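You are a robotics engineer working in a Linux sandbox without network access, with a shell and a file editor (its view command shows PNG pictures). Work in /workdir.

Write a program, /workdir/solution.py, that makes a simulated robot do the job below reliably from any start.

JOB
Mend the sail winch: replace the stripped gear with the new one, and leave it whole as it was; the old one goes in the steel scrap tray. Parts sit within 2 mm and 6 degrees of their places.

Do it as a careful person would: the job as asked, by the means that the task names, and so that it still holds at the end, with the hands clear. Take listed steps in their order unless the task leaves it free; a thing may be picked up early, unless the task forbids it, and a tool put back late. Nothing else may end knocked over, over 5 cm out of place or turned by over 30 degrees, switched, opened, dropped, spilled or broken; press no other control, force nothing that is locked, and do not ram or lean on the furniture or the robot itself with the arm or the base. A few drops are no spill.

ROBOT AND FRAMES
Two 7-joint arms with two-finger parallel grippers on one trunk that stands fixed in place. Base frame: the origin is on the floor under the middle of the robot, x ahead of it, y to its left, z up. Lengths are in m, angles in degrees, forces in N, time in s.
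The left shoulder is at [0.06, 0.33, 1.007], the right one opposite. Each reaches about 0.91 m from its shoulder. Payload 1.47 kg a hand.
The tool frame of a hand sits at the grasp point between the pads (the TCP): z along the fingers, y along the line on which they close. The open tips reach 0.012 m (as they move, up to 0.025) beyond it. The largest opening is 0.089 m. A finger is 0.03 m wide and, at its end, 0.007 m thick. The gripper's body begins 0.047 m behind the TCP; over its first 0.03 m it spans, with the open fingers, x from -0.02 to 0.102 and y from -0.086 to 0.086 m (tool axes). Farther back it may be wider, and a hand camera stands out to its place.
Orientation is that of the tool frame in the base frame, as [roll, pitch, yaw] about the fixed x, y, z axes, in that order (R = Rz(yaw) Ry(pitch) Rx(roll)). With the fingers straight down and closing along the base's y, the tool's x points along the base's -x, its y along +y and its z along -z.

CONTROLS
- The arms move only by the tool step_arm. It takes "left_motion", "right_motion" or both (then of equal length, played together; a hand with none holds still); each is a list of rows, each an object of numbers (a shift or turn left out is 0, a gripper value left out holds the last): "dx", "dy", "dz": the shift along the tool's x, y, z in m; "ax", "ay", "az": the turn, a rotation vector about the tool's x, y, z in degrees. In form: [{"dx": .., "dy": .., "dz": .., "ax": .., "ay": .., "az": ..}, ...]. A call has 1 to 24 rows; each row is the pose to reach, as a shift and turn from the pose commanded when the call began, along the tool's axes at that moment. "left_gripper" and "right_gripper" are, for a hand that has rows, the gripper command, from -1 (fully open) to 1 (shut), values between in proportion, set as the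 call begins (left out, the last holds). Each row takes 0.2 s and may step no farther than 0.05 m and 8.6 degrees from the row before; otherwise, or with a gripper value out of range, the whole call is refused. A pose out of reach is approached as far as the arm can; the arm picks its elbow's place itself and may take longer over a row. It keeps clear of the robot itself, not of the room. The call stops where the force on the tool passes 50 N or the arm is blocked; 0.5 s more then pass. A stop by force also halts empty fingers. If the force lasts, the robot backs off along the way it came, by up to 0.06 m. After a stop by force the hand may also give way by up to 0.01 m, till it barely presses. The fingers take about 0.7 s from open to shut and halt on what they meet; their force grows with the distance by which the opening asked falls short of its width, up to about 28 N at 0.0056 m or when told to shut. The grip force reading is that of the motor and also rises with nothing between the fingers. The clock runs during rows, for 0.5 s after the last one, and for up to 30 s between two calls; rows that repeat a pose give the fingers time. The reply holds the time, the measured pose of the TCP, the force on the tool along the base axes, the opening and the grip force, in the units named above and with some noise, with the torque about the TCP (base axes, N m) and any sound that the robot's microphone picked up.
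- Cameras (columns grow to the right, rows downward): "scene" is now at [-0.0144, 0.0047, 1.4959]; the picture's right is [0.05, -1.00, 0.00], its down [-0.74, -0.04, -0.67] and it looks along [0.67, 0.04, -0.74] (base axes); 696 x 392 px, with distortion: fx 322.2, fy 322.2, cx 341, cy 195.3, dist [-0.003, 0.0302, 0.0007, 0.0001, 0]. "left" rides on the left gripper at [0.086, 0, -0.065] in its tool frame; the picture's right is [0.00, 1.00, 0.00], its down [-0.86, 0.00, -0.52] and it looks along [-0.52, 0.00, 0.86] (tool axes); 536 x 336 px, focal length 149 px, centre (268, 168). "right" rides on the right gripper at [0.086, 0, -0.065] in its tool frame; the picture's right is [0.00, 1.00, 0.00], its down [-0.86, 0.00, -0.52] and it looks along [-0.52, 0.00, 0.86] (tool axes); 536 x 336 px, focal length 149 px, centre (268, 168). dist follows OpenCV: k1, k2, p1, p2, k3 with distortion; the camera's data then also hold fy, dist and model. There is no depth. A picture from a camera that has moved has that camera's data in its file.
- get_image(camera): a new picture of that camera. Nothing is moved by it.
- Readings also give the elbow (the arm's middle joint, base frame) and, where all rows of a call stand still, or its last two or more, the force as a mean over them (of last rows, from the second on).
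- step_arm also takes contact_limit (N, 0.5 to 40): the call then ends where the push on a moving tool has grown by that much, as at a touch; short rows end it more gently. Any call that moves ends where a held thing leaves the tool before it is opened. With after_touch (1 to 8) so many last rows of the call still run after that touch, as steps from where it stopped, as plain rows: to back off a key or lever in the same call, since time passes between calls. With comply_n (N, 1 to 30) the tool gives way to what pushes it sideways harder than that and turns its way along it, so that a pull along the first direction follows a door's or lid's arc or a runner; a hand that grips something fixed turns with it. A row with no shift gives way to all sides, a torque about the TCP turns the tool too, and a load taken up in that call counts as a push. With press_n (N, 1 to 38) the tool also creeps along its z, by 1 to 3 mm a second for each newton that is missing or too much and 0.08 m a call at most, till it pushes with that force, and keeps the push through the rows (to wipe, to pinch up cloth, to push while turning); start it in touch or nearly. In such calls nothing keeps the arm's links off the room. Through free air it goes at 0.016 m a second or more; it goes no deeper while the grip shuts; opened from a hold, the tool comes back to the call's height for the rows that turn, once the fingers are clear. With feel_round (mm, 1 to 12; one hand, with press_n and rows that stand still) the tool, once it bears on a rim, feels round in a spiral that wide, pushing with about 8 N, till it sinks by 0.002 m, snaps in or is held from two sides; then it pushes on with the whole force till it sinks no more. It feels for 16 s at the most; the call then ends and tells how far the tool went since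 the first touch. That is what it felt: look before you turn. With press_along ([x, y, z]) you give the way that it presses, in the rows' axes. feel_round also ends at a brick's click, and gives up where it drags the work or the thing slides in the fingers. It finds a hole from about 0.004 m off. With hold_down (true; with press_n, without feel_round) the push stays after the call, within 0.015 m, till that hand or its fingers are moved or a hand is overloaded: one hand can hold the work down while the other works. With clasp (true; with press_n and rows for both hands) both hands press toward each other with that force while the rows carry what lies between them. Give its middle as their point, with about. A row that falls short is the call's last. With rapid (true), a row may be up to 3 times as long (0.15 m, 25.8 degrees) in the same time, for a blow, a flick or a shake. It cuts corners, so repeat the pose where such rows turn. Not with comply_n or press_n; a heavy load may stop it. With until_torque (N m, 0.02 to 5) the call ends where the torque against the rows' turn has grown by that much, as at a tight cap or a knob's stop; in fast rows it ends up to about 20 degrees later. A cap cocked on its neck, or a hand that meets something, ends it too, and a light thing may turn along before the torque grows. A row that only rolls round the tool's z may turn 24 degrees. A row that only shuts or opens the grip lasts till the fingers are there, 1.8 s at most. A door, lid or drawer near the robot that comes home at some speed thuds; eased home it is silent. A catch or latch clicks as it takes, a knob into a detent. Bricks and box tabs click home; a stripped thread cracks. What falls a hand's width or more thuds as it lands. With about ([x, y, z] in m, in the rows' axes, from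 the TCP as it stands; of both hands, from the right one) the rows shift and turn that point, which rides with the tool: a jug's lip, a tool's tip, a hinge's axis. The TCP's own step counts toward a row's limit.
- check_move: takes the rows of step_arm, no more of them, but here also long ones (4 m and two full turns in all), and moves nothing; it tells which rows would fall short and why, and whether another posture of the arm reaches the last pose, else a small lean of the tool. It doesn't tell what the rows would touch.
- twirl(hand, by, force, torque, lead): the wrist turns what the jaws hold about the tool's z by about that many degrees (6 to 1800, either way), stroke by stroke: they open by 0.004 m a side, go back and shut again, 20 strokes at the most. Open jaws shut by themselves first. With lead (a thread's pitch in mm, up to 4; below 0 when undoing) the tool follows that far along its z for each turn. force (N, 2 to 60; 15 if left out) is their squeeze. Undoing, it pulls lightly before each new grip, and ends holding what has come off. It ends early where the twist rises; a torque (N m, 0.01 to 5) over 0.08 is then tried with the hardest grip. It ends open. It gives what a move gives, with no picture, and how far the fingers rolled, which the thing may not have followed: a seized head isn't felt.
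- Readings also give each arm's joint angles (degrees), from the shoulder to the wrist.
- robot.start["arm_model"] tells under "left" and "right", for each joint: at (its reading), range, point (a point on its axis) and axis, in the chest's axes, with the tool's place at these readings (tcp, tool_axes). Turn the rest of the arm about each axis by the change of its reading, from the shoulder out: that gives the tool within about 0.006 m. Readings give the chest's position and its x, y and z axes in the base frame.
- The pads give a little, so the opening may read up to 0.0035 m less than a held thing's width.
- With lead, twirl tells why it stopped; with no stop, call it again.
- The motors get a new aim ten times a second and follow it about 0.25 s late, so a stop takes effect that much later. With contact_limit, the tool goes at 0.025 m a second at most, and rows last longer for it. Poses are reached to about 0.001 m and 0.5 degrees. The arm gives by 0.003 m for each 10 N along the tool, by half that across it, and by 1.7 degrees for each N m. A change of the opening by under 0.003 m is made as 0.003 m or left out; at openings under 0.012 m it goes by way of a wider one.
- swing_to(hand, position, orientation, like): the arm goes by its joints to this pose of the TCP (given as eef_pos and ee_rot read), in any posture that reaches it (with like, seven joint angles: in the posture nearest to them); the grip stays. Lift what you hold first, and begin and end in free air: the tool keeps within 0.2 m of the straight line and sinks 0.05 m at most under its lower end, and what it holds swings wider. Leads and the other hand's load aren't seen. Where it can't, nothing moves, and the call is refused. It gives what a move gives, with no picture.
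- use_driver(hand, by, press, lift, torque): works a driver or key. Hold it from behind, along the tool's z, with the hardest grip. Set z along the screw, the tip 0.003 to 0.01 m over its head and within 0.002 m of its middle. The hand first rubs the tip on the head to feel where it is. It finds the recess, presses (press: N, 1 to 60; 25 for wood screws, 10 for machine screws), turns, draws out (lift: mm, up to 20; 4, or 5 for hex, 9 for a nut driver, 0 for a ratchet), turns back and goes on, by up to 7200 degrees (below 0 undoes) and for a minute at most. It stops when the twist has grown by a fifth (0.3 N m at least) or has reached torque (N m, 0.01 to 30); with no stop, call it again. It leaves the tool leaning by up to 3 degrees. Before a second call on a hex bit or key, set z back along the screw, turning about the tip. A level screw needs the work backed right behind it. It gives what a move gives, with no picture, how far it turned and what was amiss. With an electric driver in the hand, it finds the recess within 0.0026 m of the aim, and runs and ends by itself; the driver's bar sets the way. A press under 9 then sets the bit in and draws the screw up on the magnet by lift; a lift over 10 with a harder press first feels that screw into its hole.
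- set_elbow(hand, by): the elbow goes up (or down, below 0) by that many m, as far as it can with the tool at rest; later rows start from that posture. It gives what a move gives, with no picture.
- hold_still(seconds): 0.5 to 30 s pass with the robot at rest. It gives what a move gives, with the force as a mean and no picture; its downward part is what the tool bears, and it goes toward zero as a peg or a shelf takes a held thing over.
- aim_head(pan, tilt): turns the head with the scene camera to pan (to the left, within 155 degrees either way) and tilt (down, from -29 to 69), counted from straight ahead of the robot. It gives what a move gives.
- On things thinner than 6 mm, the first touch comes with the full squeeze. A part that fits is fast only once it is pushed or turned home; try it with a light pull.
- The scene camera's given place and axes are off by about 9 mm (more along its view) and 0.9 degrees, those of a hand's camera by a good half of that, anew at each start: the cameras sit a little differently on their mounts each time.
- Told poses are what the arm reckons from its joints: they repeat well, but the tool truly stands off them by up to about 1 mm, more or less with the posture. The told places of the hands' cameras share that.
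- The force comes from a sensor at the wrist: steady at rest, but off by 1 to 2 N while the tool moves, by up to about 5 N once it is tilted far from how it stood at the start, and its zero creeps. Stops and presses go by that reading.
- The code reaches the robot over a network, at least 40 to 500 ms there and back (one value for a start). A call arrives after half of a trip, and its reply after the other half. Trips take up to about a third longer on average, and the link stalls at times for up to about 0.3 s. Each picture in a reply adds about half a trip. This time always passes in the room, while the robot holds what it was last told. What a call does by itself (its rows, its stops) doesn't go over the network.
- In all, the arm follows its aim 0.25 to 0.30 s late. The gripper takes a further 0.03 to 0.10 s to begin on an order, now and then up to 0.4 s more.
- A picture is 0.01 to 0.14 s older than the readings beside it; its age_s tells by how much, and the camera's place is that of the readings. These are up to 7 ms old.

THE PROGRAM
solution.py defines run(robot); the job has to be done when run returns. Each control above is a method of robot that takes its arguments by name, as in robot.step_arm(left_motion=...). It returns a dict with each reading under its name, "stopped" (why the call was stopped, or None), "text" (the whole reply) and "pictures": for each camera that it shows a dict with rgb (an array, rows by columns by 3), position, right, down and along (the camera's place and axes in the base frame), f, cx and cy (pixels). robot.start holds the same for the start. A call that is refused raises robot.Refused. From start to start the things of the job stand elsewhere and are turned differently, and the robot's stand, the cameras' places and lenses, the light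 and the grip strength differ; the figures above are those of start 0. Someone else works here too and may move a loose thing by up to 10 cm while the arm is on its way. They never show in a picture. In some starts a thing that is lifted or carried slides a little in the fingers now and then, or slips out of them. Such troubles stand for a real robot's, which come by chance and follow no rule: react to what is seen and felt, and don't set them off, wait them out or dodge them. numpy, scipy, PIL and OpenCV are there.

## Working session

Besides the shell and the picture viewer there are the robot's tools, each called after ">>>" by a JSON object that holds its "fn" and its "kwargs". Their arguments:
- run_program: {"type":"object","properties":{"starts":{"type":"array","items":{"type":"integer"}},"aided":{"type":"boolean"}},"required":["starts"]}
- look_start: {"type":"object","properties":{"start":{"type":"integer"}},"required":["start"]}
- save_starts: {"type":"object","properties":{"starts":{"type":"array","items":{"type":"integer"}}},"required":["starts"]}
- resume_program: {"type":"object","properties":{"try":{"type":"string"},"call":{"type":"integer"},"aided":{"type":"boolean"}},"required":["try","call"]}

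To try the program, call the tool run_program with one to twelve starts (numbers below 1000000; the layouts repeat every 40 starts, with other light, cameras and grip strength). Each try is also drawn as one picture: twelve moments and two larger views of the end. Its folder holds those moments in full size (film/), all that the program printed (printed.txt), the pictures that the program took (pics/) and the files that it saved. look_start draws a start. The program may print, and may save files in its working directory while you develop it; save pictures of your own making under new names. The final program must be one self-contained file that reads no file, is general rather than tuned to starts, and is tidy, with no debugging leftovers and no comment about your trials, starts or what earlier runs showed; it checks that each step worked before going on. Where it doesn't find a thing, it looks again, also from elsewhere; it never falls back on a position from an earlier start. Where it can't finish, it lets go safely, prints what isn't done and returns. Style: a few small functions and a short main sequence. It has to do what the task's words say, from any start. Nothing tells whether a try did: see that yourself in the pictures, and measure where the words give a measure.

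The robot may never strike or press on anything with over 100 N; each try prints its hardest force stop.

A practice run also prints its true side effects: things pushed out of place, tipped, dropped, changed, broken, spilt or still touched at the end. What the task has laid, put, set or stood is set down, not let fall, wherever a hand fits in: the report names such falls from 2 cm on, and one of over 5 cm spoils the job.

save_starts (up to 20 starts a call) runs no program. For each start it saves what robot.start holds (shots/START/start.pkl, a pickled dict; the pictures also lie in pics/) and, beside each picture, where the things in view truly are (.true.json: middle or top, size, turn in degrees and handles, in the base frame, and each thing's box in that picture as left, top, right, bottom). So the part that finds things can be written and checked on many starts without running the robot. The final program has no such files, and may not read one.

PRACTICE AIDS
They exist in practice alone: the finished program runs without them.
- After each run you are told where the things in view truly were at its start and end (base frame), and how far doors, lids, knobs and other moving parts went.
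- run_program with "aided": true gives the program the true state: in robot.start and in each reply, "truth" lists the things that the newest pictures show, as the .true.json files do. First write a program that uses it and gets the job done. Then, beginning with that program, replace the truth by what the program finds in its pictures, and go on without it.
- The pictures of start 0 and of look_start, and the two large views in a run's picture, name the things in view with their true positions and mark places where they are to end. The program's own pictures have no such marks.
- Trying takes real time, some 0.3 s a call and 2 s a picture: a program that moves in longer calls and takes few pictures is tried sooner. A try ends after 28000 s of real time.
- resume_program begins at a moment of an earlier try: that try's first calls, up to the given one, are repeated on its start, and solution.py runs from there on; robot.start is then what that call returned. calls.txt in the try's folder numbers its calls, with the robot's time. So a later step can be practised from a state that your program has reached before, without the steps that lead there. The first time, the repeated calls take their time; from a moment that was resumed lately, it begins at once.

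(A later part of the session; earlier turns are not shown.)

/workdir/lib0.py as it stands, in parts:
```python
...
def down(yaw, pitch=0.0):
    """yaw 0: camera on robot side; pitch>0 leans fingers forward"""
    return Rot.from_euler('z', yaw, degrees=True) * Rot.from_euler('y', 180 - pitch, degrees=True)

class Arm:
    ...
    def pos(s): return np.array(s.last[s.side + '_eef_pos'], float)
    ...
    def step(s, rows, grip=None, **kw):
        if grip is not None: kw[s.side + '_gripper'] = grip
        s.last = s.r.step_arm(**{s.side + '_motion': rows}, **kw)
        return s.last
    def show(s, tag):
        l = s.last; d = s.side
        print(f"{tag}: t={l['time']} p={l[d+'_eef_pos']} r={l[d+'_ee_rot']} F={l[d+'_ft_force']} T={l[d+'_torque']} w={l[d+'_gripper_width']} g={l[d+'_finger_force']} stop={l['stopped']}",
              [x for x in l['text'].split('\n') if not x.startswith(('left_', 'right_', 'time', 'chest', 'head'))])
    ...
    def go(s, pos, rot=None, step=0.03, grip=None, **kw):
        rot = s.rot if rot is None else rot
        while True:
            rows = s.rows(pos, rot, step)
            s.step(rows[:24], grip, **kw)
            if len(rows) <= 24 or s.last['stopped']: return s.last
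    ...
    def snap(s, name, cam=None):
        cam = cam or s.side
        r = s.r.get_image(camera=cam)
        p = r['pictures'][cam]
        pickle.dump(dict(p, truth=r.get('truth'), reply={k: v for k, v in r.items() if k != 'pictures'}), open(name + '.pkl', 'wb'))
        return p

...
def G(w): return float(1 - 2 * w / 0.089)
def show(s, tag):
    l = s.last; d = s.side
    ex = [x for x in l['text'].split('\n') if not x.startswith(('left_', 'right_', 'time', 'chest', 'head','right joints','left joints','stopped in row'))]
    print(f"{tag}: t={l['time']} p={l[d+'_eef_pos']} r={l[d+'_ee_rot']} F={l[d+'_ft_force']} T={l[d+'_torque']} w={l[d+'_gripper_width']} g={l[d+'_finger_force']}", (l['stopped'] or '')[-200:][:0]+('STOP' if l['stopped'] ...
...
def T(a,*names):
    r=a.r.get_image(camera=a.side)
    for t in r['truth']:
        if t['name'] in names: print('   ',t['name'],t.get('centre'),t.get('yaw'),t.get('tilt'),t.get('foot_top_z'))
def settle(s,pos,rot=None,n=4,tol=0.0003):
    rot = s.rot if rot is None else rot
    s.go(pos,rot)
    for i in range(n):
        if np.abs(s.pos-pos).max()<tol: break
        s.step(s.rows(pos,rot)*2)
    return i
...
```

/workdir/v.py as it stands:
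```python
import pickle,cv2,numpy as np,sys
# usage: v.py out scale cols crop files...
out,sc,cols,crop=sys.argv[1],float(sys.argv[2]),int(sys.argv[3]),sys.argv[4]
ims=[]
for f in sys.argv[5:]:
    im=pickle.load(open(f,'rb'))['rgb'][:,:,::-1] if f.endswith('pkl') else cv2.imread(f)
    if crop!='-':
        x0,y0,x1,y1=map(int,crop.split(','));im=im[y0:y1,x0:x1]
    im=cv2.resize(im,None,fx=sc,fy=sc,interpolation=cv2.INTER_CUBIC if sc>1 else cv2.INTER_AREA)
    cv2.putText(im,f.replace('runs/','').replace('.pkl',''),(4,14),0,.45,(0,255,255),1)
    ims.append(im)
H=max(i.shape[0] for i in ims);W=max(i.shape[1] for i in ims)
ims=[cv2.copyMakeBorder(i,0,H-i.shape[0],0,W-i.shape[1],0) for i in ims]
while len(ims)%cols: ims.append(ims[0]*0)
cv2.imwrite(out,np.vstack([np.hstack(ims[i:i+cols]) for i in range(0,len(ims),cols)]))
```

```bash
cd /workdir; R=runs/007_start0; cat $R/printed.txt | cut -c1-150; python3 v.py z.png 2.4 4 180,90,360,270 $R/d{0,1,2,3,5,6,7,8,9}.pkl $R/e{0,1}.pkl; tail -1 $R/calls.txt
```

```text
turned: t=109.9 p=[0.659, -0.0305, 0.8792] r=[-180.0, 0.0, -90.0] F=[0.3, -0.1, 0.2] T=[0.01, 0.04, 0.0] w=0.018 g=0.1  
[52.7, 55.3, -48.7, 63.2, 39.3, 76.9, 99.2]
brass top: t=117.4 p=[0.6547, 0.011, 0.8198] r=[179.9, 0.0, -90.4] F=[-0.1, 0.0, 0.6] T=[-0.04, 0.01, 0.0] w=0.018 g=0.1 STOP 
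shaft top: t=123.8 p=[0.6547, -0.0085, 0.8437] r=[179.9, 0.0, -90.4] F=[0.5, -0.1, 0.7] T=[0.01, 0.06, 0.01] w=0.0 g=22.1 STOP 
pin top: t=128.6 p=[0.6552, -0.0361, 0.8311] r=[179.9, 0.0, -90.4] F=[0.4, -0.1, 1.0] T=[0.0, 0.04, 0.01] w=0.0 g=22.2 STOP 
1
pre: t=134.6 p=[0.6553, -0.0268, 0.8212] r=[-180.0, 0.0, -89.9] F=[0.2, -0.3, 0.0] T=[0.07, 0.03, 0.0] w=0.0339 g=0.0  
grip: t=136.3 p=[0.6553, -0.0268, 0.8212] r=[-180.0, 0.0, -89.9] F=[0.1, -0.2, 0.0] T=[0.05, -0.01, 0.01] w=0.0228 g=27.6  
pull: t=137.9 p=[0.655, -0.0268, 0.8234] r=[-180.0, 0.0, -89.9] F=[0.3, 0.3, -0.1] T=[-0.05, 0.03, 0.0] w=0.0228 g=28.1  
pull: t=139.2 p=[0.6551, -0.0269, 0.8253] r=[-180.0, 0.0, -89.9] F=[0.3, -0.3, 0.0] T=[0.06, 0.04, 0.01] w=0.0228 g=27.8  
pull: t=140.5 p=[0.655, -0.0269, 0.8274] r=[-180.0, 0.0, -89.9] F=[0.2, 0.2, -0.5] T=[-0.02, 0.02, 0.01] w=0.0228 g=27.7  
pull: t=141.8 p=[0.6551, -0.0269, 0.8294] r=[-180.0, 0.0, -89.9] F=[0.1, 0.1, -0.3] T=[-0.01, 0.0, -0.01] w=0.0228 g=27.6  
pull: t=143.1 p=[0.6551, -0.0267, 0.8313] r=[-180.0, 0.0, -89.9] F=[0.0, -0.2, -0.3] T=[0.04, -0.01, 0.0] w=0.0228 g=28.1  
pull: t=144.4 p=[0.6552, -0.0268, 0.8331] r=[-180.0, 0.0, -89.9] F=[0.2, 0.0, -0.2] T=[0.01, 0.02, 0.0] w=0.0228 g=27.9  
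pull: t=145.7 p=[0.6551, -0.0269, 0.8352] r=[-180.0, 0.0, -89.9] F=[0.3, -0.1, -0.2] T=[0.02, 0.04, 0.0] w=0.0228 g=27.9  
pull: t=146.9 p=[0.6552, -0.0271, 0.8374] r=[-180.0, 0.0, -89.9] F=[0.3, 0.0, -0.2] T=[0.02, 0.05, 0.0] w=0.0228 g=28.0  
pull: t=148.2 p=[0.6548, -0.027, 0.8392] r=[-180.0, 0.0, -89.9] F=[0.0, 0.1, -0.1] T=[0.0, 0.0, 0.0] w=0.0228 g=28.5  
pull: t=149.5 p=[0.655, -0.0268, 0.8415] r=[179.9, 0.0, -89.9] F=[0.1, 0.1, -0.2] T=[-0.01, 0.01, 0.01] w=0.0228 g=28.0  
    stripped gear [0.654, -0.027, 0.836] -90.0 0 [0.829, 0.844]
tray: t=155.8 p=[0.6625, 0.0604, 0.8551] r=[-179.8, -0.1, -89.9] F=[-0.1, -0.1, -0.1] T=[0.03, -0.01, 0.01] w=0.0228 g=27.8  ['right hand out of reach
    stripped gear [0.663, 0.06, 0.83] -90.0 0 [0.823, 0.837]
    stripped gear [0.662, 0.06, 0.747] -90.0 0 [0.74, 0.754]
0
pre: t=166.7 p=[0.6799, -0.1991, 0.7926] r=[180.0, -0.1, -55.9] F=[0.1, -0.1, 0.4] T=[0.02, 0.0, 0.0] w=0.0348 g=0.0  
grip: t=168.5 p=[0.6793, -0.1987, 0.7921] r=[180.0, 0.0, -55.9] F=[-0.3, -0.1, 0.2] T=[0.03, -0.05, 0.01] w=0.0228 g=27.5  
pull: t=170.1 p=[0.6794, -0.1987, 0.7944] r=[180.0, -0.1, -55.9] F=[0.1, 0.2, -0.1] T=[-0.02, 0.01, 0.01] w=0.0228 g=27.9  
pull: t=171.3 p=[0.6794, -0.199, 0.796] r=[180.0, -0.1, -55.9] F=[-0.1, 0.2, 0.0] T=[-0.02, -0.02, -0.01] w=0.0228 g=27.5  
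pull: t=172.6 p=[0.6793, -0.1987, 0.798] r=[180.0, 0.0, -55.9] F=[0.1, -0.2, 0.0] T=[0.03, 0.02, 0.0] w=0.0228 g=28.4  
pull: t=173.9 p=[0.6792, -0.1988, 0.7999] r=[180.0, 0.0, -55.9] F=[0.0, -0.1, 0.0] T=[0.03, 0.0, 0.01] w=0.0228 g=27.3  
pull: t=175.2 p=[0.6795, -0.1988, 0.8019] r=[180.0, 0.0, -55.9] F=[0.0, 0.2, 0.0] T=[-0.02, 0.01, 0.0] w=0.0228 g=27.4  
pull: t=176.5 p=[0.6793, -0.1988, 0.8039] r=[180.0, 0.0, -55.9] F=[0.0, -0.1, -0.3] T=[0.02, -0.01, 0.02] w=0.0228 g=28.1  
pull: t=177.8 p=[0.6794, -0.1987, 0.806] r=[180.0, -0.1, -55.9] F=[0.1, 0.0, -0.1] T=[0.0, 0.01, 0.01] w=0.0228 g=28.2  
pull: t=179.1 p=[0.6793, -0.1987, 0.808] r=[180.0, -0.1, -55.9] F=[-0.1, -0.1, -0.1] T=[0.01, -0.02, 0.0] w=0.0228 g=27.4  
    new gear [0.68, -0.2, 0.845] -56.0 0 [0.838, 0.852]
    peg block [0.679, -0.2, 0.755] -56.0 0 [0.74, 0.77]
hover: t=188.2 p=[0.6552, -0.0265, 0.8543] r=[-180.0, 0.0, -90.1] F=[-0.2, 0.0, 0.0] T=[0.01, -0.03, 0.01] w=0.0228 g=28.3  
    new gear [0.655, -0.028, 0.83] -90.0 0 [0.822, 0.837]
168 188.7 s get_image
```

View /workdir/z.png

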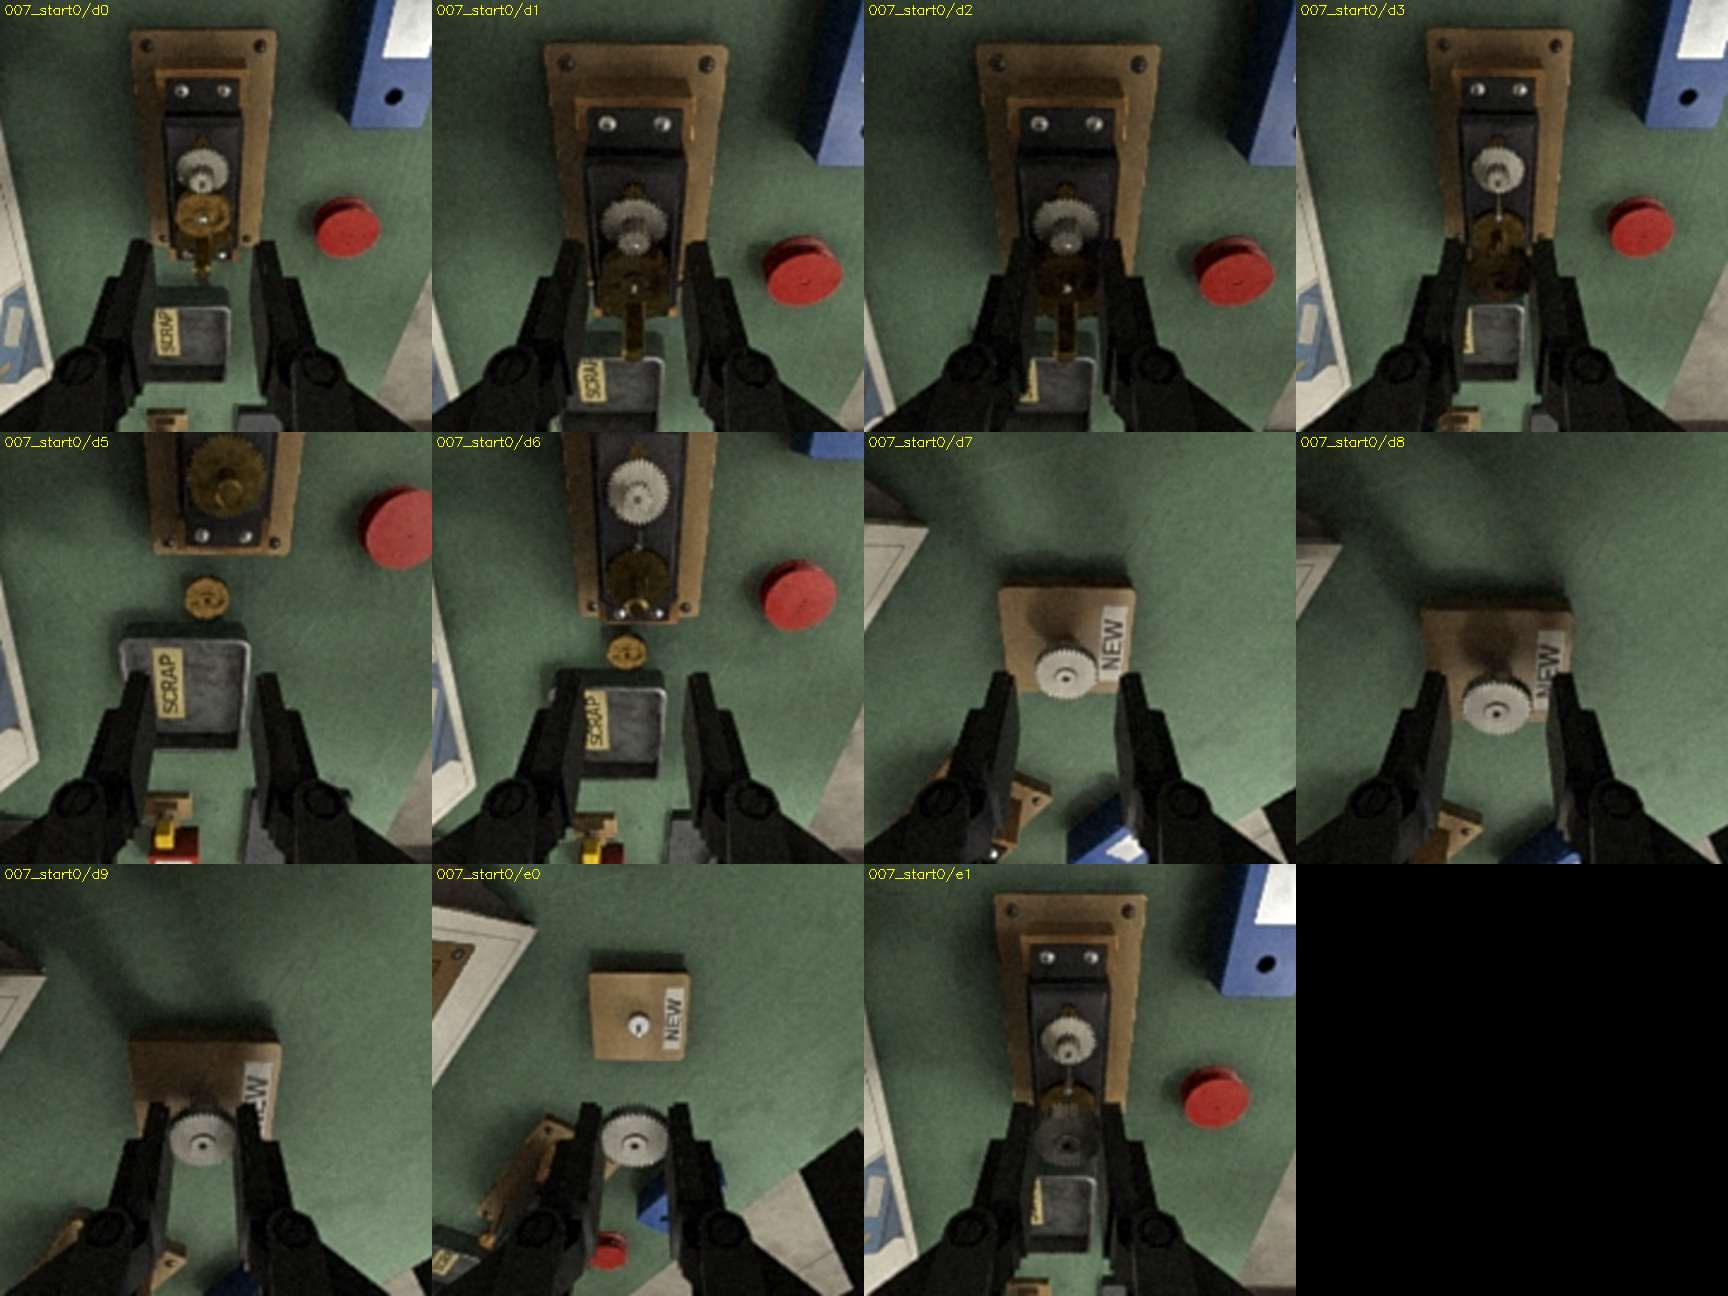

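```bash
cd /workdir; cat > e5.py <<'E'
def run(robot):
    a = Arm(robot, 'right')
    g=np.array([0.655,-0.0265])
    for dx,dy in [(0,0),(0,0.5),(0,1),(0,1.5),(0,2),(0,3),(0,-0.5),(0,-1),(0,-1.5),(0,-2),(0.5,0.5),(1,0.5),(1.5,0.5),(2,0.5),(-0.5,0.5),(-1,0.5),(-1.5,0.5),(-2,0.5)]:
        p=g+np.array([dx,dy])/1000
        a.settle(np.array([*p,0.841]),down(-270),tol=0.0002); q=a.pos
        a.go([*p,0.817],down(-270),contact_limit=3); a.show(f'{dx},{dy} {q}')
        a.step([{'dz':-(0.841-a.pos[2])/2},{'dz':-(0.841-a.pos[2])}])
    T(a,'new gear')
E
cat lib0.py e5.py > solution.py
```

```text
(no output)
```

>>> {"fn": "resume_program", "kwargs": {"try": "runs/007_start0", "call": 168, "aided": true}}

```text
start 0: the program ran to its end; ended at 312 s after 114 calls; force stops 0; side effects: sw gear is still touched; picture: runs/008_start0/film.png
truly, at the start (base frame, m): new gear middle [0.68, -0.199, 0.767], turned -56.0 degrees; gear cover middle [0.655, -0.03, 0.798], turned -90.0 degrees; winch drum middle [0.655, -0.009, 0.818], turned -90.0 degrees; steel scrap tray top [0.675, 0.13, 0.744], turned -90.0 degrees; battery hatch middle [0.582, 0.309, 0.751], turned -90.0 degrees; steel scrap tray middle [0.675, 0.13, 0.75], turned -90.0 degrees; crystal holder middle [0.695, 0.267, 0.761], turned -90.0 degrees; crystal block middle [0.695, 0.267, 0.748], turned -90.0 degrees; radio module middle [0.69, 0.335, 0.754], turned -90.0 degrees
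truly, at the end (base frame, m): new gear middle [0.653, -0.025, 0.818], turned -89.0 degrees; gear cover middle [0.565, -0.09, 0.752], turned -90.0 degrees; winch drum middle [0.565, 0.021, 0.747], turned -99.0 degrees; stripped gear middle [0.74, 0.001, 0.747], turned -72.0 degrees; steel scrap tray top [0.675, 0.13, 0.744], turned -90.0 degrees; steel scrap tray middle [0.675, 0.13, 0.75], turned -90.0 degrees; peg block middle [0.678, -0.201, 0.755], turned -56.0 degrees; leaflet middle [0.868, -0.011, 0.873], turned -96.0 degrees; crystal holder middle [0.695, 0.267, 0.761], turned -90.0 degrees; crystal block middle [0.695, 0.267, 0.748], turned -90.0 degrees; battery hatch middle [0.582, 0.309, 0.751], turned -90.0 degrees; radio module middle [0.69, 0.335, 0.754], turned -90.0 degrees
 t=202.4 p=[0.6552, -0.026, 0.8372] r=[-179.7, 0.0, -90.2] F=[0.2, -0.5, 0.4] T=[-0.02, 0.01, 0.02] w=0.0228 g=28.2 STOP 
0,1.5 [ 0.6546 -0.025   0.8413]: t=209.9 p=[0.656, -0.0251, 0.8391] r=[-179.7, -0.1, -90.2] F=[0.4, -1.6, -0.4] T=[-0.08, 0.0, -0.01] w=0.0228 g=28.4 STOP 
0,2 [ 0.655  -0.0251  0.841 ]: t=217.6 p=[0.6558, -0.025, 0.8401] r=[-179.8, -0.1, -90.2] F=[0.1, -0.9, 0.4] T=[-0.04, -0.02, 0.0] w=0.0228 g=27.8 STOP 
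0,3 [ 0.6557 -0.0252  0.8411]: t=225.1 p=[0.6557, -0.0252, 0.841] r=[180.0, 0.1, -89.8] F=[0.1, -0.7, -0.4] T=[-0.02, 0.02, 0.01] w=0.0228 g=28.1 STOP 
0,-0.5 [ 0.6547 -0.0271  0.8401]: t=233.0 p=[0.6553, -0.0273, 0.8297] r=[-180.0, 0.2, -89.9] F=[0.1, -0.1, -0.1] T=[0.01, -0.02, 0.01] w=0.0228 g=27.9 STOP 
0,-1 [ 0.6554 -0.027   0.8409]: t=240.8 p=[0.6553, -0.0272, 0.8357] r=[179.9, -0.1, -90.2] F=[0.4, 0.3, -0.1] T=[0.0, 0.03, 0.01] w=0.0228 g=27.7 STOP 
0,-1.5 [ 0.655  -0.0274  0.8413]: t=248.5 p=[0.6551, -0.0274, 0.8359] r=[179.9, -0.1, -90.2] F=[1.2, 0.8, -0.4] T=[0.0, 0.0, 0.01] w=0.0228 g=28.3 STOP 
0,-2 [ 0.6552 -0.0287  0.8411]: t=256.4 p=[0.655, -0.0274, 0.8293] r=[-179.9, 0.1, -90.1] F=[0.2, 1.1, -0.7] T=[-0.04, -0.04, 0.01] w=0.0228 g=28.2 STOP 
0.5,0.5 [ 0.6556 -0.0267  0.841 ]: t=264.2 p=[0.655, -0.0255, 0.8377] r=[180.0, 0.0, -90.1] F=[0.3, 0.1, 0.1] T=[-0.05, 0.03, 0.01] w=0.0228 g=28.2 STOP 
1,0.5 [ 0.6559 -0.0265  0.8414]: t=271.8 p=[0.6558, -0.0269, 0.8367] r=[-180.0, 0.0, -90.1] F=[-0.2, -0.3, -0.2] T=[0.0, 0.04, 0.01] w=0.0228 g=27.8 STOP 
1.5,0.5 [ 0.6557 -0.0266  0.8412]: t=279.5 p=[0.6556, -0.0265, 0.8364] r=[180.0, 0.0, -90.1] F=[-0.2, -0.3, 0.1] T=[0.02, 0.02, 0.02] w=0.0228 g=27.8 STOP 
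2,0.5 [ 0.6565 -0.0255  0.8405]: t=287.1 p=[0.6566, -0.0252, 0.8375] r=[-180.0, 0.0, -90.1] F=[0.0, -0.1, 0.4] T=[0.0, 0.02, 0.01] w=0.0228 g=28.1 STOP 
-0.5,0.5 [ 0.6547 -0.0252  0.8407]: t=294.7 p=[0.6551, -0.0259, 0.8367] r=[179.8, 0.0, -89.8] F=[0.1, -0.3, -0.2] T=[0.01, 0.01, 0.01] w=0.0228 g=27.6 STOP 
-1,0.5 [ 0.6542 -0.026   0.8409]: t=300.1 p=[0.6544, -0.0258, 0.8368] r=[-179.9, 0.0, -90.0] F=[0.8, 0.0, 0.0] T=[-0.06, 0.03, 0.01] w=0.0228 g=28.4 STOP 
-1.5,0.5 [ 0.6541 -0.0259  0.8403]: t=307.6 p=[0.6541, -0.0268, 0.8372] r=[179.6, 0.0, -90.0] F=[0.2, 0.5, 0.2] T=[-0.05, -0.04, 0.01] w=0.0228 g=27.6 STOP 
-2,0.5 [ 0.6528 -0.026   0.8412]: t=311.0 p=[0.6531, -0.025, 0.8373] r=[-179.9, -0.2, -89.9] F=[-0.2, 0.3, 0.2] T=[-0.06, 0.0, 0.01] w=0.0228 g=28.0 STOP 
    new gear [0.653, -0.025, 0.817] -89.0 8 [0.809, 0.826]
```

```bash
cd /workdir; R=runs/008_start0; cat $R/printed.txt | cut -c1-170 | head -9
```

```text
0,0 [ 0.655  -0.0266  0.8409]: t=191.5 p=[0.6557, -0.0264, 0.8376] r=[179.5, 0.0, -89.7] F=[0.1, 0.1, 0.0] T=[0.0, 0.02, 0.01] w=0.0228 g=27.9 STOP 
0,0.5 [ 0.6551 -0.0261  0.841 ]: t=199.2 p=[0.655, -0.0253, 0.8379] r=[179.8, 0.0, -89.7] F=[0.4, 0.0, 0.1] T=[-0.05, 0.01, 0.01] w=0.0228 g=27.9 STOP 
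0,1 [ 0.6548 -0.0256  0.8412]: t=202.4 p=[0.6552, -0.026, 0.8372] r=[-179.7, 0.0, -90.2] F=[0.2, -0.5, 0.4] T=[-0.02, 0.01, 0.02] w=0.0228 g=28.2 STOP 
0,1.5 [ 0.6546 -0.025   0.8413]: t=209.9 p=[0.656, -0.0251, 0.8391] r=[-179.7, -0.1, -90.2] F=[0.4, -1.6, -0.4] T=[-0.08, 0.0, -0.01] w=0.0228 g=28.4 STOP 
0,2 [ 0.655  -0.0251  0.841 ]: t=217.6 p=[0.6558, -0.025, 0.8401] r=[-179.8, -0.1, -90.2] F=[0.1, -0.9, 0.4] T=[-0.04, -0.02, 0.0] w=0.0228 g=27.8 STOP 
0,3 [ 0.6557 -0.0252  0.8411]: t=225.1 p=[0.6557, -0.0252, 0.841] r=[180.0, 0.1, -89.8] F=[0.1, -0.7, -0.4] T=[-0.02, 0.02, 0.01] w=0.0228 g=28.1 STOP 
0,-0.5 [ 0.6547 -0.0271  0.8401]: t=233.0 p=[0.6553, -0.0273, 0.8297] r=[-180.0, 0.2, -89.9] F=[0.1, -0.1, -0.1] T=[0.01, -0.02, 0.01] w=0.0228 g=27.9 STOP 
0,-1 [ 0.6554 -0.027   0.8409]: t=240.8 p=[0.6553, -0.0272, 0.8357] r=[179.9, -0.1, -90.2] F=[0.4, 0.3, -0.1] T=[0.0, 0.03, 0.01] w=0.0228 g=27.7 STOP 
0,-1.5 [ 0.655  -0.0274  0.8413]: t=248.5 p=[0.6551, -0.0274, 0.8359] r=[179.9, -0.1, -90.2] F=[1.2, 0.8, -0.4] T=[0.0, 0.0, 0.01] w=0.0228 g=28.3 STOP 
```

```bash
cd /workdir; cat > e6.py <<'E'
def run(robot):
    a = Arm(robot, 'right')
    g=np.array([0.6551,-0.0273])
    for dx,dy,pn,fr in [(0,0,2,2),(0,1,2,2),(0,-1,2,2),(1,0,4,2),(-1,0,4,2),(1,1,4,3),(-1,-1,6,3),(1,-1,8,3)]:
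        p=g+np.array([dx,dy])/1000
        a.settle(np.array([*p,0.840]),down(-270),tol=0.0003,n=2); q=a.pos
        a.step([{}]*3,press_n=pn,feel_round=fr); a.show(f'{dx},{dy},{pn},{fr} {q}'); print('   ',a.last['stopped']); T(a,'new gear')
        if a.pos[2]<0.834:
            a.step([{}]*3,grip=G(0.03)); T(a,'new gear')
            a.settle(np.array([0.6551,-0.027,0.8205]),down(-270),n=2)
            a.step([{}]*3,grip=1); a.show('regrip')
        a.step([{'dz':-(0.841-a.pos[2])/2},{'dz':-(0.841-a.pos[2])}])
    T(a,'new gear')
E
cat lib0.py e6.py > solution.py
```

```text
(no output)
```

>>> {"fn": "resume_program", "kwargs": {"try": "runs/007_start0", "call": 168, "aided": true}}

```text
start 0: the program ran to its end; ended at 320 s after 89 calls; force stops 0; side effects: sw gear is still touched; picture: runs/009_start0/film.png
truly, at the start (base frame, m): new gear middle [0.68, -0.199, 0.767], turned -56.0 degrees; gear cover middle [0.655, -0.03, 0.798], turned -90.0 degrees; winch drum middle [0.655, -0.009, 0.818], turned -90.0 degrees; steel scrap tray top [0.675, 0.13, 0.744], turned -90.0 degrees; battery hatch middle [0.582, 0.309, 0.751], turned -90.0 degrees; steel scrap tray middle [0.675, 0.13, 0.75], turned -90.0 degrees; crystal holder middle [0.695, 0.267, 0.761], turned -90.0 degrees; crystal block middle [0.695, 0.267, 0.748], turned -90.0 degrees; radio module middle [0.69, 0.335, 0.754], turned -90.0 degrees
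truly, at the end (base frame, m): new gear middle [0.655, -0.028, 0.816], turned -76.0 degrees; gear cover middle [0.565, -0.09, 0.752], turned -90.0 degrees; winch drum middle [0.565, 0.021, 0.747], turned -99.0 degrees; stripped gear middle [0.74, 0.001, 0.747], turned -72.0 degrees; steel scrap tray top [0.675, 0.13, 0.744], turned -90.0 degrees; steel scrap tray middle [0.675, 0.13, 0.75], turned -90.0 degrees; peg block middle [0.678, -0.201, 0.755], turned -56.0 degrees; leaflet middle [0.868, -0.011, 0.873], turned -96.0 degrees; crystal holder middle [0.695, 0.267, 0.761], turned -90.0 degrees; crystal block middle [0.695, 0.267, 0.748], turned -90.0 degrees; battery hatch middle [0.582, 0.309, 0.751], turned -90.0 degrees; radio module middle [0.69, 0.335, 0.754], turned -90.0 degrees
01] w=0.0225 g=27.8  
-1,0,4,2 [ 0.6543 -0.0274  0.8402]: t=269.8 p=[0.6552, -0.0265, 0.8209] r=[180.0, -0.2, -90.1] F=[-0.2, 0.1, 0.6] T=[-0.01, 0.01, 0.02] w=0.0225 g=27.9 STOP ['the right tool went since the first touch: [0.0004, 0.0002, -0.0159]']
    stopped in row 3 (right hand): it sank and bears again, or is held from two sides; the commanded pose is now the measured one
    new gear [0.655, -0.027, 0.796] -77.0 0 [0.789, 0.804]
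    new gear [0.655, -0.027, 0.796] -77.0 0 [0.789, 0.803]
regrip: t=276.5 p=[0.6553, -0.0268, 0.8201] r=[-179.9, 0.1, -89.9] F=[1.9, 0.6, 0.3] T=[0.02, -0.02, 0.01] w=0.0225 g=28.0  
1,1,4,3 [ 0.656  -0.0268  0.8403]: t=285.5 p=[0.6556, -0.0271, 0.8201] r=[-179.8, 0.2, -89.9] F=[0.4, 0.5, 0.3] T=[-0.05, 0.02, 0.02] w=0.0225 g=27.7 STOP ['the right tool went since the first touch: [-0.0006, -0.0005, -0.0162]']
    stopped in row 3 (right hand): it sank and bears again, or is held from two sides; the commanded pose is now the measured one
    new gear [0.655, -0.027, 0.796] -76.0 0 [0.789, 0.803]
    new gear [0.655, -0.027, 0.796] -76.0 0 [0.789, 0.803]
regrip: t=292.1 p=[0.6554, -0.0268, 0.8197] r=[-179.8, 0.2, -89.8] F=[-0.3, 0.4, -0.3] T=[-0.04, -0.05, 0.01] w=0.0225 g=27.4  
-1,-1,6,3 [ 0.6543 -0.0287  0.8406]: t=301.5 p=[0.6555, -0.0269, 0.8198] r=[-179.8, 0.3, -90.0] F=[-0.3, 1.2, 0.6] T=[-0.03, 0.0, 0.01] w=0.0225 g=27.8 STOP ['the right tool went since the first touch: [0.0004, 0.0002, -0.0159]']
    stopped in row 3 (right hand): it sank and bears again, or is held from two sides; the commanded pose is now the measured one
    new gear [0.655, -0.027, 0.796] -76.0 0 [0.789, 0.803]
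    new gear [0.655, -0.027, 0.796] -76.0 0 [0.789, 0.803]
regrip: t=305.9 p=[0.6554, -0.0269, 0.8207] r=[-179.8, 0.3, -90.0] F=[0.1, 0.5, -0.3] T=[-0.04, 0.02, 0.02] w=0.0225 g=27.9  
1,-1,8,3 [ 0.6564 -0.0283  0.84  ]: t=312.3 p=[0.6554, -0.0271, 0.821] r=[-179.9, 0.7, -89.9] F=[-0.2, 0.8, 0.4] T=[-0.02, -0.02, 0.02] w=0.0225 g=28.3 STOP ['the right tool went since the first touch: [-0.001, -0.0001, -0.0164]']
    stopped in row 3 (right hand): it sank and bears again, or is held from two sides; the commanded pose is now the measured one
    new gear [0.655, -0.027, 0.796] -76.0 0 [0.789, 0.804]
    new gear [0.655, -0.027, 0.796] -76.0 0 [0.789, 0.803]
regrip: t=318.9 p=[0.6551, -0.0265, 0.8211] r=[-179.7, -0.3, -90.4] F=[0.1, 0.5, 0.1] T=[-0.01, -0.02, 0.01] w=0.0225 g=28.2  
    new gear [0.655, -0.027, 0.816] -76.0 0 [0.809, 0.823]
```

```bash
cd /workdir; R=runs/009_start0; cat $R/printed.txt | cut -c1-400 | head -22
```

```text
0,0,2,2 [ 0.6559 -0.0267  0.8403]: t=198.8 p=[0.6556, -0.0278, 0.8209] r=[179.8, -0.1, -89.7] F=[0.1, 0.0, 0.6] T=[0.02, 0.02, 0.01] w=0.0228 g=27.8 STOP ['the right tool went since the first touch: [-0.0007, -0.001, -0.0167]']
    stopped in row 3 (right hand): it sank and bears again, or is held from two sides; the commanded pose is now the measured one
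    new gear [0.655, -0.027, 0.796] -89.0 0 [0.789, 0.803]
    new gear [0.655, -0.027, 0.796] -89.0 0 [0.789, 0.803]
regrip: t=204.3 p=[0.6551, -0.0272, 0.8205] r=[-179.6, -0.1, -90.2] F=[1.5, 0.3, 0.0] T=[-0.01, -0.03, 0.01] w=0.0228 g=27.7  
0,1,2,2 [ 0.6555 -0.0265  0.8395]: t=217.4 p=[0.655, -0.0274, 0.8199] r=[-179.8, 0.1, -90.1] F=[0.7, 0.5, 0.9] T=[-0.04, 0.0, 0.01] w=0.0225 g=27.9 STOP ['the right tool went since the first touch: [-0.0005, -0.0004, 0.0]']
    stopped in row 3 (right hand): it sank and bears again, or is held from two sides; the commanded pose is now the measured one
    new gear [0.655, -0.027, 0.796] -77.0 0 [0.789, 0.803]
    new gear [0.655, -0.027, 0.796] -77.0 0 [0.789, 0.803]
regrip: t=224.0 p=[0.6552, -0.0265, 0.8204] r=[-180.0, 0.1, -89.8] F=[0.6, 0.1, 1.9] T=[0.02, 0.0, 0.01] w=0.0225 g=27.9  
0,-1,2,2 [ 0.6559 -0.0294  0.8394]: t=238.5 p=[0.6552, -0.026, 0.8205] r=[180.0, -0.2, -90.3] F=[1.1, 0.2, 0.7] T=[-0.01, 0.03, 0.01] w=0.0225 g=28.0 STOP ['the right tool went since the first touch: [-0.0009, 0.0028, -0.0175]']
    stopped in row 3 (right hand): it sank and bears again, or is held from two sides; the commanded pose is now the measured one
    new gear [0.655, -0.027, 0.796] -77.0 0 [0.789, 0.803]
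    new gear [0.655, -0.027, 0.796] -77.0 0 [0.789, 0.803]
regrip: t=243.1 p=[0.6553, -0.0272, 0.8205] r=[-180.0, -0.2, -89.9] F=[0.2, 0.0, -0.3] T=[0.02, 0.04, 0.02] w=0.0225 g=27.8  
1,0,4,2 [ 0.6562 -0.0281  0.8399]: t=255.7 p=[0.6551, -0.0275, 0.8203] r=[-179.5, 0.4, -90.1] F=[0.1, 0.7, 1.1] T=[-0.02, -0.02, 0.01] w=0.0225 g=28.3 STOP ['the right tool went since the first touch: [-0.0006, -0.0002, 0.0]']
    stopped in row 3 (right hand): it sank and bears again, or is held from two sides; the commanded pose is now the measured one
    new gear [0.655, -0.027, 0.796] -77.0 1 [0.789, 0.804]
    new gear [0.655, -0.027, 0.796] -77.0 0 [0.789, 0.803]
regrip: t=262.3 p=[0.6552, -0.0266, 0.8215] r=[-179.9, 0.4, -89.6] F=[1.7, 0.9, 0.0] T=[0.0, -0.04, 0.01] w=0.0225 g=27.8  
-1,0,4,2 [ 0.6543 -0.0274  0.8402]: t=269.8 p=[0.6552, -0.0265, 0.8209] r=[180.0, -0.2, -90.1] F=[-0.2, 0.1, 0.6] T=[-0.01, 0.01, 0.02] w=0.0225 g=27.9 STOP ['the right tool went since the first touch: [0.0004, 0.0002, -0.0159]']
    stopped in row 3 (right hand): it sank and bears again, or is held from two sides; the commanded pose is now the measured one
```

```bash
cd /workdir; cat > e7.py <<'E'
def run(robot):
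    a = Arm(robot, 'right')
    R=down(-270)
    a.step([{}]*3,press_n=4,feel_round=3); a.step([{}]*3,grip=G(0.03)); a.go([0.655,-0.027,0.87],R); T(a,'new gear')
    a.go([0.565,-0.09,0.87],R,grip=G(0.055)); a.go([0.565,-0.09,0.80],R); a.snap('f0')
    a.settle(np.array([0.565,-0.09,0.7705]),R,n=2); a.step([{}]*3,grip=1); a.show('grip'); a.snap('f1')
    a.go([0.565,-0.09,0.865],R); a.go([0.655,-0.03,0.865],R); a.snap('f2'); T(a,'gear cover')
    g=np.array([0.655,-0.03])
    tests=[(0,0,0,8,3),(1,1,0,8,3),(-1.5,-1,0,8,3),(0,0,2,8,3),(0,2,-3,8,3)]
    for k,(dx,dy,dyaw,pn,fr) in enumerate(tests):
        p=g+np.array([dx,dy])/1000
        a.settle(np.array([*p,0.853]),down(-270+dyaw),tol=0.0003,n=2); q=a.pos
        a.go([*p,0.812],down(-270+dyaw),contact_limit=4); a.show(f'{dx},{dy},{dyaw} {q}'); T(a,'gear cover')
        a.step([{}]*3,press_n=pn,feel_round=fr); a.show('  feel'); print('   ',a.last['stopped']); T(a,'gear cover')
        for n in (15,25,35):
            a.step([{}]*6,press_n=n); a.show(f'  press {n}')
        T(a,'gear cover')
        a.step([{}]*3,grip=G(0.05)); a.settle(np.array([*g,0.8165]),R,n=2); T(a,'gear cover')
        if k==len(tests)-1: break
        a.step([{}]*3,grip=1)
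        a.step([{'dz':-0.002*i} for i in range(1,16)]); a.show('  pulled'); T(a,'gear cover')
    a.go([*g,0.87],R); a.snap('f3')
E
cat lib0.py e7.py > solution.py; tail -1 runs/009_start0/calls.txt
```

```text
257 320.1 s get_image
```

>>> {"fn": "resume_program", "kwargs": {"try": "runs/009_start0", "call": 257, "aided": true}}

```text
start 0: the program ran to its end; ended at 528 s after 106 calls; force stops 0; side effects: none; picture: runs/010_start0/film.png
truly, at the start (base frame, m): new gear middle [0.68, -0.199, 0.767], turned -56.0 degrees; gear cover middle [0.655, -0.03, 0.798], turned -90.0 degrees; winch drum middle [0.655, -0.009, 0.818], turned -90.0 degrees; steel scrap tray top [0.675, 0.13, 0.744], turned -90.0 degrees; battery hatch middle [0.582, 0.309, 0.751], turned -90.0 degrees; steel scrap tray middle [0.675, 0.13, 0.75], turned -90.0 degrees; crystal holder middle [0.695, 0.267, 0.761], turned -90.0 degrees; crystal block middle [0.695, 0.267, 0.748], turned -90.0 degrees; radio module middle [0.69, 0.335, 0.754], turned -90.0 degrees
truly, at the end (base frame, m): gear cover middle [0.655, -0.03, 0.799], turned -90.0 degrees; winch drum middle [0.565, 0.021, 0.747], turned -99.0 degrees; stripped gear middle [0.74, 0.001, 0.747], turned -72.0 degrees; steel scrap tray top [0.675, 0.13, 0.744], turned -90.0 degrees; steel scrap tray middle [0.675, 0.13, 0.75], turned -90.0 degrees; leaflet middle [0.868, -0.011, 0.873], turned -96.0 degrees; peg block middle [0.678, -0.201, 0.755], turned -56.0 degrees; crystal holder middle [0.695, 0.267, 0.761], turned -90.0 degrees; crystal block middle [0.695, 0.267, 0.748], turned -90.0 degrees; battery hatch middle [0.582, 0.309, 0.751], turned -90.0 degrees; radio module middle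 [0.69, 0.335, 0.754], turned -90.0 degrees
309, 0.8464] r=[-179.9, -0.1, -89.8] F=[-0.2, 0.6, -0.4] T=[-0.07, -0.04, 0.0] w=0.036 g=28.1  ['heard: pop']
    gear cover [0.655, -0.03, 0.828] -90.0 0 [0.816, 0.84]
0,0,2 [ 0.655  -0.03    0.8532]: t=471.9 p=[0.6555, -0.03, 0.8186] r=[179.9, 0.0, -88.3] F=[0.4, 0.3, -0.1] T=[-0.08, -0.02, -0.08] w=0.036 g=28.1 STOP 
    gear cover [0.655, -0.03, 0.8] -88.0 0 [0.788, 0.812]
  feel: t=489.4 p=[0.6562, -0.0287, 0.8168] r=[179.3, -0.5, -90.0] F=[-10.1, -2.4, 8.6] T=[-0.1, 0.13, 0.24] w=0.036 g=28.0  ['the right tool went since the first touch: [0.0008, 0.001, -0.0018]']
    None
    gear cover [0.656, -0.03, 0.799] -90.0 1 [0.787, 0.811]
  press 15: t=491.6 p=[0.6556, -0.0292, 0.8157] r=[179.4, -0.3, -90.0] F=[-15.0, -4.3, 14.0] T=[-0.08, 0.03, -0.01] w=0.036 g=27.9  ['heard: snap']
  press 25: t=493.5 p=[0.6557, -0.0292, 0.8156] r=[179.1, -0.4, -89.9] F=[-19.7, -6.2, 24.5] T=[-0.22, 0.43, 0.02] w=0.036 g=27.7  
  press 35: t=495.4 p=[0.6557, -0.0286, 0.8123] r=[179.2, -0.4, -90.0] F=[-24.2, -7.7, 31.5] T=[-0.22, 0.41, -0.05] w=0.036 g=27.7  
    gear cover [0.655, -0.03, 0.798] -90.0 0 [0.786, 0.81]
    gear cover [0.655, -0.03, 0.798] -90.0 0 [0.786, 0.81]
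  pulled: t=505.5 p=[0.6557, -0.0299, 0.8465] r=[-179.9, 0.2, -90.0] F=[-0.2, 0.8, -0.2] T=[-0.11, -0.06, 0.0] w=0.036 g=28.0  ['heard: pop']
    gear cover [0.655, -0.03, 0.828] -90.0 0 [0.816, 0.84]
0,2,-3 [ 0.6546 -0.0282  0.8531]: t=511.0 p=[0.6549, -0.0279, 0.828] r=[-180.0, -0.3, -92.9] F=[-0.2, 0.1, 0.8] T=[-0.02, 0.0, 0.01] w=0.036 g=28.2 STOP 
    gear cover [0.655, -0.028, 0.81] -93.0 0 [0.797, 0.822]
  feel: t=515.0 p=[0.6546, -0.03, 0.8188] r=[-179.4, -0.1, -93.1] F=[0.9, 0.7, 0.7] T=[-0.04, -0.08, 0.02] w=0.036 g=28.1 STOP ['the right tool went since the first touch: [-0.0014, -0.0028, -0.0089]']
    stopped in row 3 (right hand): it sank and bears again, or is held from two sides; the commanded pose is now the measured one
    gear cover [0.654, -0.03, 0.801] -93.0 1 [0.789, 0.813]
  press 15: t=517.1 p=[0.6548, -0.0298, 0.8188] r=[-179.4, -0.1, -92.9] F=[-8.1, -3.1, 14.9] T=[-0.14, 0.2, 0.18] w=0.036 g=27.8  
  press 25: t=519.0 p=[0.6549, -0.0297, 0.8188] r=[-179.4, -0.1, -92.7] F=[-13.8, -5.5, 24.9] T=[-0.32, 0.35, 0.22] w=0.036 g=28.1  
  press 35: t=520.9 p=[0.655, -0.0286, 0.8087] r=[-179.3, 0.2, -91.8] F=[-19.5, -7.3, 34.7] T=[-0.21, 0.48, 0.71] w=0.0369 g=28.0  
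    gear cover [0.655, -0.03, 0.799] -91.0 0 [0.787, 0.811]
    gear cover [0.655, -0.03, 0.799] -90.0 0 [0.787, 0.811]
```

```bash
cd /workdir; R=runs/010_start0; cat $R/printed.txt | sed 's/T=\[[^]]*\]//; s/t=[0-9.]* //; s/; the commanded.*//' | cut -c1-220 | head -48
```

```text
    new gear [0.655, -0.027, 0.796] -93.0 0 [0.789, 0.803]
grip: p=[0.5654, -0.09, 0.7713] r=[-180.0, -0.1, -90.2] F=[-0.6, 0.1, 3.9]  w=0.036 g=27.7  
    gear cover [0.655, -0.029, 0.846] -90.0 0 [0.834, 0.858]
0,0,0 [ 0.6552 -0.0301  0.8532]: p=[0.6549, -0.03, 0.8188] r=[-179.9, -0.1, -90.2] F=[0.0, 0.3, 0.3]  w=0.036 g=27.6 STOP 
    gear cover [0.655, -0.03, 0.799] -90.0 0 [0.787, 0.811]
  feel: p=[0.6545, -0.0294, 0.819] r=[-179.0, -1.3, -91.7] F=[0.3, 0.2, 0.1]  w=0.036 g=28.3 STOP ['the right tool went since the first touch: [-0.0012, 0.0004, 0.0006]']
    stopped in row 3 (right hand): it sank and bears again, or is held from two sides
    gear cover [0.654, -0.03, 0.8] -91.0 2 [0.787, 0.813]
  press 15: p=[0.6547, -0.0295, 0.8184] r=[-179.3, -1.2, -91.3] F=[-6.9, -3.4, 14.7]  w=0.036 g=27.8  
  press 25: p=[0.6553, -0.0301, 0.8169] r=[-179.3, -0.8, -91.2] F=[-12.9, -5.9, 24.6]  w=0.036 g=27.4  ['heard: snap']
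  press 35: p=[0.6552, -0.0297, 0.8161] r=[-179.2, -1.0, -91.1] F=[-18.4, -8.1, 34.1]  w=0.036 g=27.8  
    gear cover [0.655, -0.03, 0.798] -91.0 0 [0.786, 0.81]
    gear cover [0.655, -0.03, 0.798] -91.0 0 [0.786, 0.81]
  pulled: p=[0.6547, -0.0302, 0.8471] r=[179.9, 0.2, -89.7] F=[-0.1, 0.5, -0.5]  w=0.0363 g=28.0  ['heard: pop']
    gear cover [0.654, -0.03, 0.828] -90.0 0 [0.816, 0.84]
1,1,0 [ 0.6559 -0.0285  0.8534]: p=[0.6557, -0.0291, 0.8268] r=[-179.8, -0.1, -89.9] F=[-0.2, 0.7, -0.2]  w=0.036 g=28.1 STOP 
    gear cover [0.656, -0.029, 0.808] -90.0 0 [0.796, 0.821]
  feel: p=[0.655, -0.0295, 0.8178] r=[-179.7, -0.2, -90.5] F=[5.4, 0.4, 2.6]  w=0.036 g=28.3  ['the right tool went since the first touch: [-0.0007, -0.0002, -0.0002]']
    None
    gear cover [0.655, -0.03, 0.799] -90.0 0 [0.787, 0.811]
  press 15: p=[0.6553, -0.0296, 0.8167] r=[-179.8, -0.2, -90.7] F=[0.0, -2.4, 14.1]  w=0.036 g=28.1  ['heard: snap']
  press 25: p=[0.6553, -0.0297, 0.8166] r=[-179.8, -0.2, -90.7] F=[-6.0, -4.6, 24.7]  w=0.036 g=28.3  
  press 35: p=[0.6554, -0.0298, 0.8154] r=[-179.7, 0.0, -90.7] F=[-12.9, -7.5, 34.1]  w=0.036 g=27.9  
    gear cover [0.655, -0.03, 0.798] -91.0 0 [0.786, 0.81]
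    gear cover [0.655, -0.03, 0.798] -91.0 0 [0.786, 0.81]
  pulled: p=[0.6547, -0.0312, 0.8457] r=[179.9, 0.2, -90.2] F=[0.0, 0.2, -0.4]  w=0.036 g=27.5  ['heard: pop']
    gear cover [0.654, -0.03, 0.827] -90.0 0 [0.815, 0.839]
-1.5,-1,0 [ 0.6537 -0.0312  0.8528]: p=[0.6534, -0.0304, 0.8275] r=[-179.8, 0.1, -89.7] F=[0.1, 0.4, 0.2]  w=0.036 g=28.0 STOP 
    gear cover [0.653, -0.029, 0.81] -90.0 0 [0.797, 0.822]
  feel: p=[0.6557, -0.0309, 0.8171] r=[179.3, 0.2, -88.2] F=[1.3, 7.6, 6.5]  w=0.0363 g=28.0  ['the right tool went since the first touch: [0.0008, -0.0002, -0.0001]']
    None
    gear cover [0.655, -0.03, 0.799] -89.0 0 [0.787, 0.811]
  press 15: p=[0.6557, -0.031, 0.817] r=[179.4, 0.4, -88.2] F=[-4.1, 4.8, 15.5]  w=0.0363 g=27.9  
  press 25: p=[0.6556, -0.0311, 0.8156] r=[179.7, 0.6, -87.8] F=[-7.4, 3.1, 23.8]  w=0.0369 g=27.4  ['heard: snap']
  press 35: p=[0.6556, -0.0314, 0.8095] r=[179.5, 0.6, -87.2] F=[-12.4, 0.0, 33.8]  w=0.0372 g=27.9  
    gear cover [0.655, -0.03, 0.798] -89.0 0 [0.786, 0.81]
    gear cover [0.655, -0.03, 0.798] -89.0 0 [0.786, 0.81]
  pulled: p=[0.6558, -0.0309, 0.8464] r=[-179.9, -0.1, -89.8] F=[-0.2, 0.6, -0.4]  w=0.036 g=28.1  ['heard: pop']
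    gear cover [0.655, -0.03, 0.828] -90.0 0 [0.816, 0.84]
0,0,2 [ 0.655  -0.03    0.8532]: p=[0.6555, -0.03, 0.8186] r=[179.9, 0.0, -88.3] F=[0.4, 0.3, -0.1]  w=0.036 g=28.1 STOP 
    gear cover [0.655, -0.03, 0.8] -88.0 0 [0.788, 0.812]
  feel: p=[0.6562, -0.0287, 0.8168] r=[179.3, -0.5, -90.0] F=[-10.1, -2.4, 8.6]  w=0.036 g=28.0  ['the right tool went since the first touch: [0.0008, 0.001, -0.0018]']
    None
    gear cover [0.656, -0.03, 0.799] -90.0 1 [0.787, 0.811]
  press 15: p=[0.6556, -0.0292, 0.8157] r=[179.4, -0.3, -90.0] F=[-15.0, -4.3, 14.0]  w=0.036 g=27.9  ['heard: snap']
  press 25: p=[0.6557, -0.0292, 0.8156] r=[179.1, -0.4, -89.9] F=[-19.7, -6.2, 24.5]  w=0.036 g=27.7  
  press 35: p=[0.6557, -0.0286, 0.8123] r=[179.2, -0.4, -90.0] F=[-24.2, -7.7, 31.5]  w=0.036 g=27.7  
    gear cover [0.655, -0.03, 0.798] -90.0 0 [0.786, 0.81]
```

```bash
cd /workdir; cat > e8.py <<'E'
def run(robot):
    a = Arm(robot, 'right')
    R=down(-270); g=np.array([0.655,-0.03])
    a.go([*g,0.845],R,grip=G(0.016)); a.go([*g,0.82],R,contact_limit=3); a.show('touch'); T(a,'gear cover')
    for n in (10,18,26):
        a.step([{}]*6,press_n=n,comply_n=2); a.show(f'  press {n}')
    a.step([{}]*2); a.show('after'); T(a,'gear cover')
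    a.go([*g,0.87],R); a.go([0.565,0.021,0.87],R,grip=G(0.055)); a.go([0.565,0.021,0.80],R); a.snap('f0')
    a.settle(np.array([0.565,0.021,0.7675]),R,n=2); a.step([{}]*3,grip=1); a.show('grip'); a.snap('f1')
    a.go([0.565,0.021,0.86],R); g=np.array([0.655,-0.009]); a.go([*g,0.86],R); a.snap('f2'); T(a,'winch drum')
    tests=[(0,0,0),(1,1,1),(-1.5,-1,0),(0,2.5,1),(2.5,0,0)]
    for k,(dx,dy,mode) in enumerate(tests):
        p=g+np.array([dx,dy])/1000
        a.settle(np.array([*p,0.851]),R,tol=0.0003,n=2); q=a.pos
        a.go([*p,0.83],R,contact_limit=3); a.show(f'{dx},{dy} {q}'); T(a,'winch drum')
        if a.pos[2]>0.845:
            a.step([{}]*3,press_n=5,feel_round=4); a.show('  feel'); print('   ',a.last['stopped']); T(a,'winch drum')
        if mode:
            a.step([{}]*3,grip=G(0.05)); T(a,'winch drum'); a.go([*g,0.862],R); a.step([{}]*3,grip=G(0.016)); a.go([*g,0.84],R,contact_limit=3); a.show('  touch')
        for n in (10,18,26):
            a.step([{}]*6,press_n=n,comply_n=2); a.show(f'  press {n}')
        T(a,'winch drum')
        if mode: a.go([*g,0.862],R)
        a.step([{}]*3,grip=G(0.05)); a.settle(np.array([*g,0.8385]),R,n=2)
        if k==len(tests)-1: break
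        a.step([{}]*3,grip=1)
        a.step([{'dz':-0.004}],contact_limit=3); a.show('  tug')
        a.step([{'dz':-0.002*i} for i in range(1,10)]); a.show('  pulled')
    a.go([*g,0.87],R); a.snap('f3')
    a.go([0.6,-0.1,0.9],down(-180)); a.go([0.6,-0.1,0.9],down(-90),grip=G(0.055))
    b=Arm(robot,'left'); b.last=a.last
    b.go([0.46,0.08,0.93],down(0)); b.go([0.42,0.0,0.93],down(-15,55)); b.snap('h0'); a.last=b.last
    a.step([{}]*3,grip=G(0.03)); a.go([0.6,-0.1,0.9],down(-15)); b.snap('h1')
E
cat lib0.py e8.py > solution.py; tail -1 runs/010_start0/calls.txt
```

```text
363 528.3 s get_image
```

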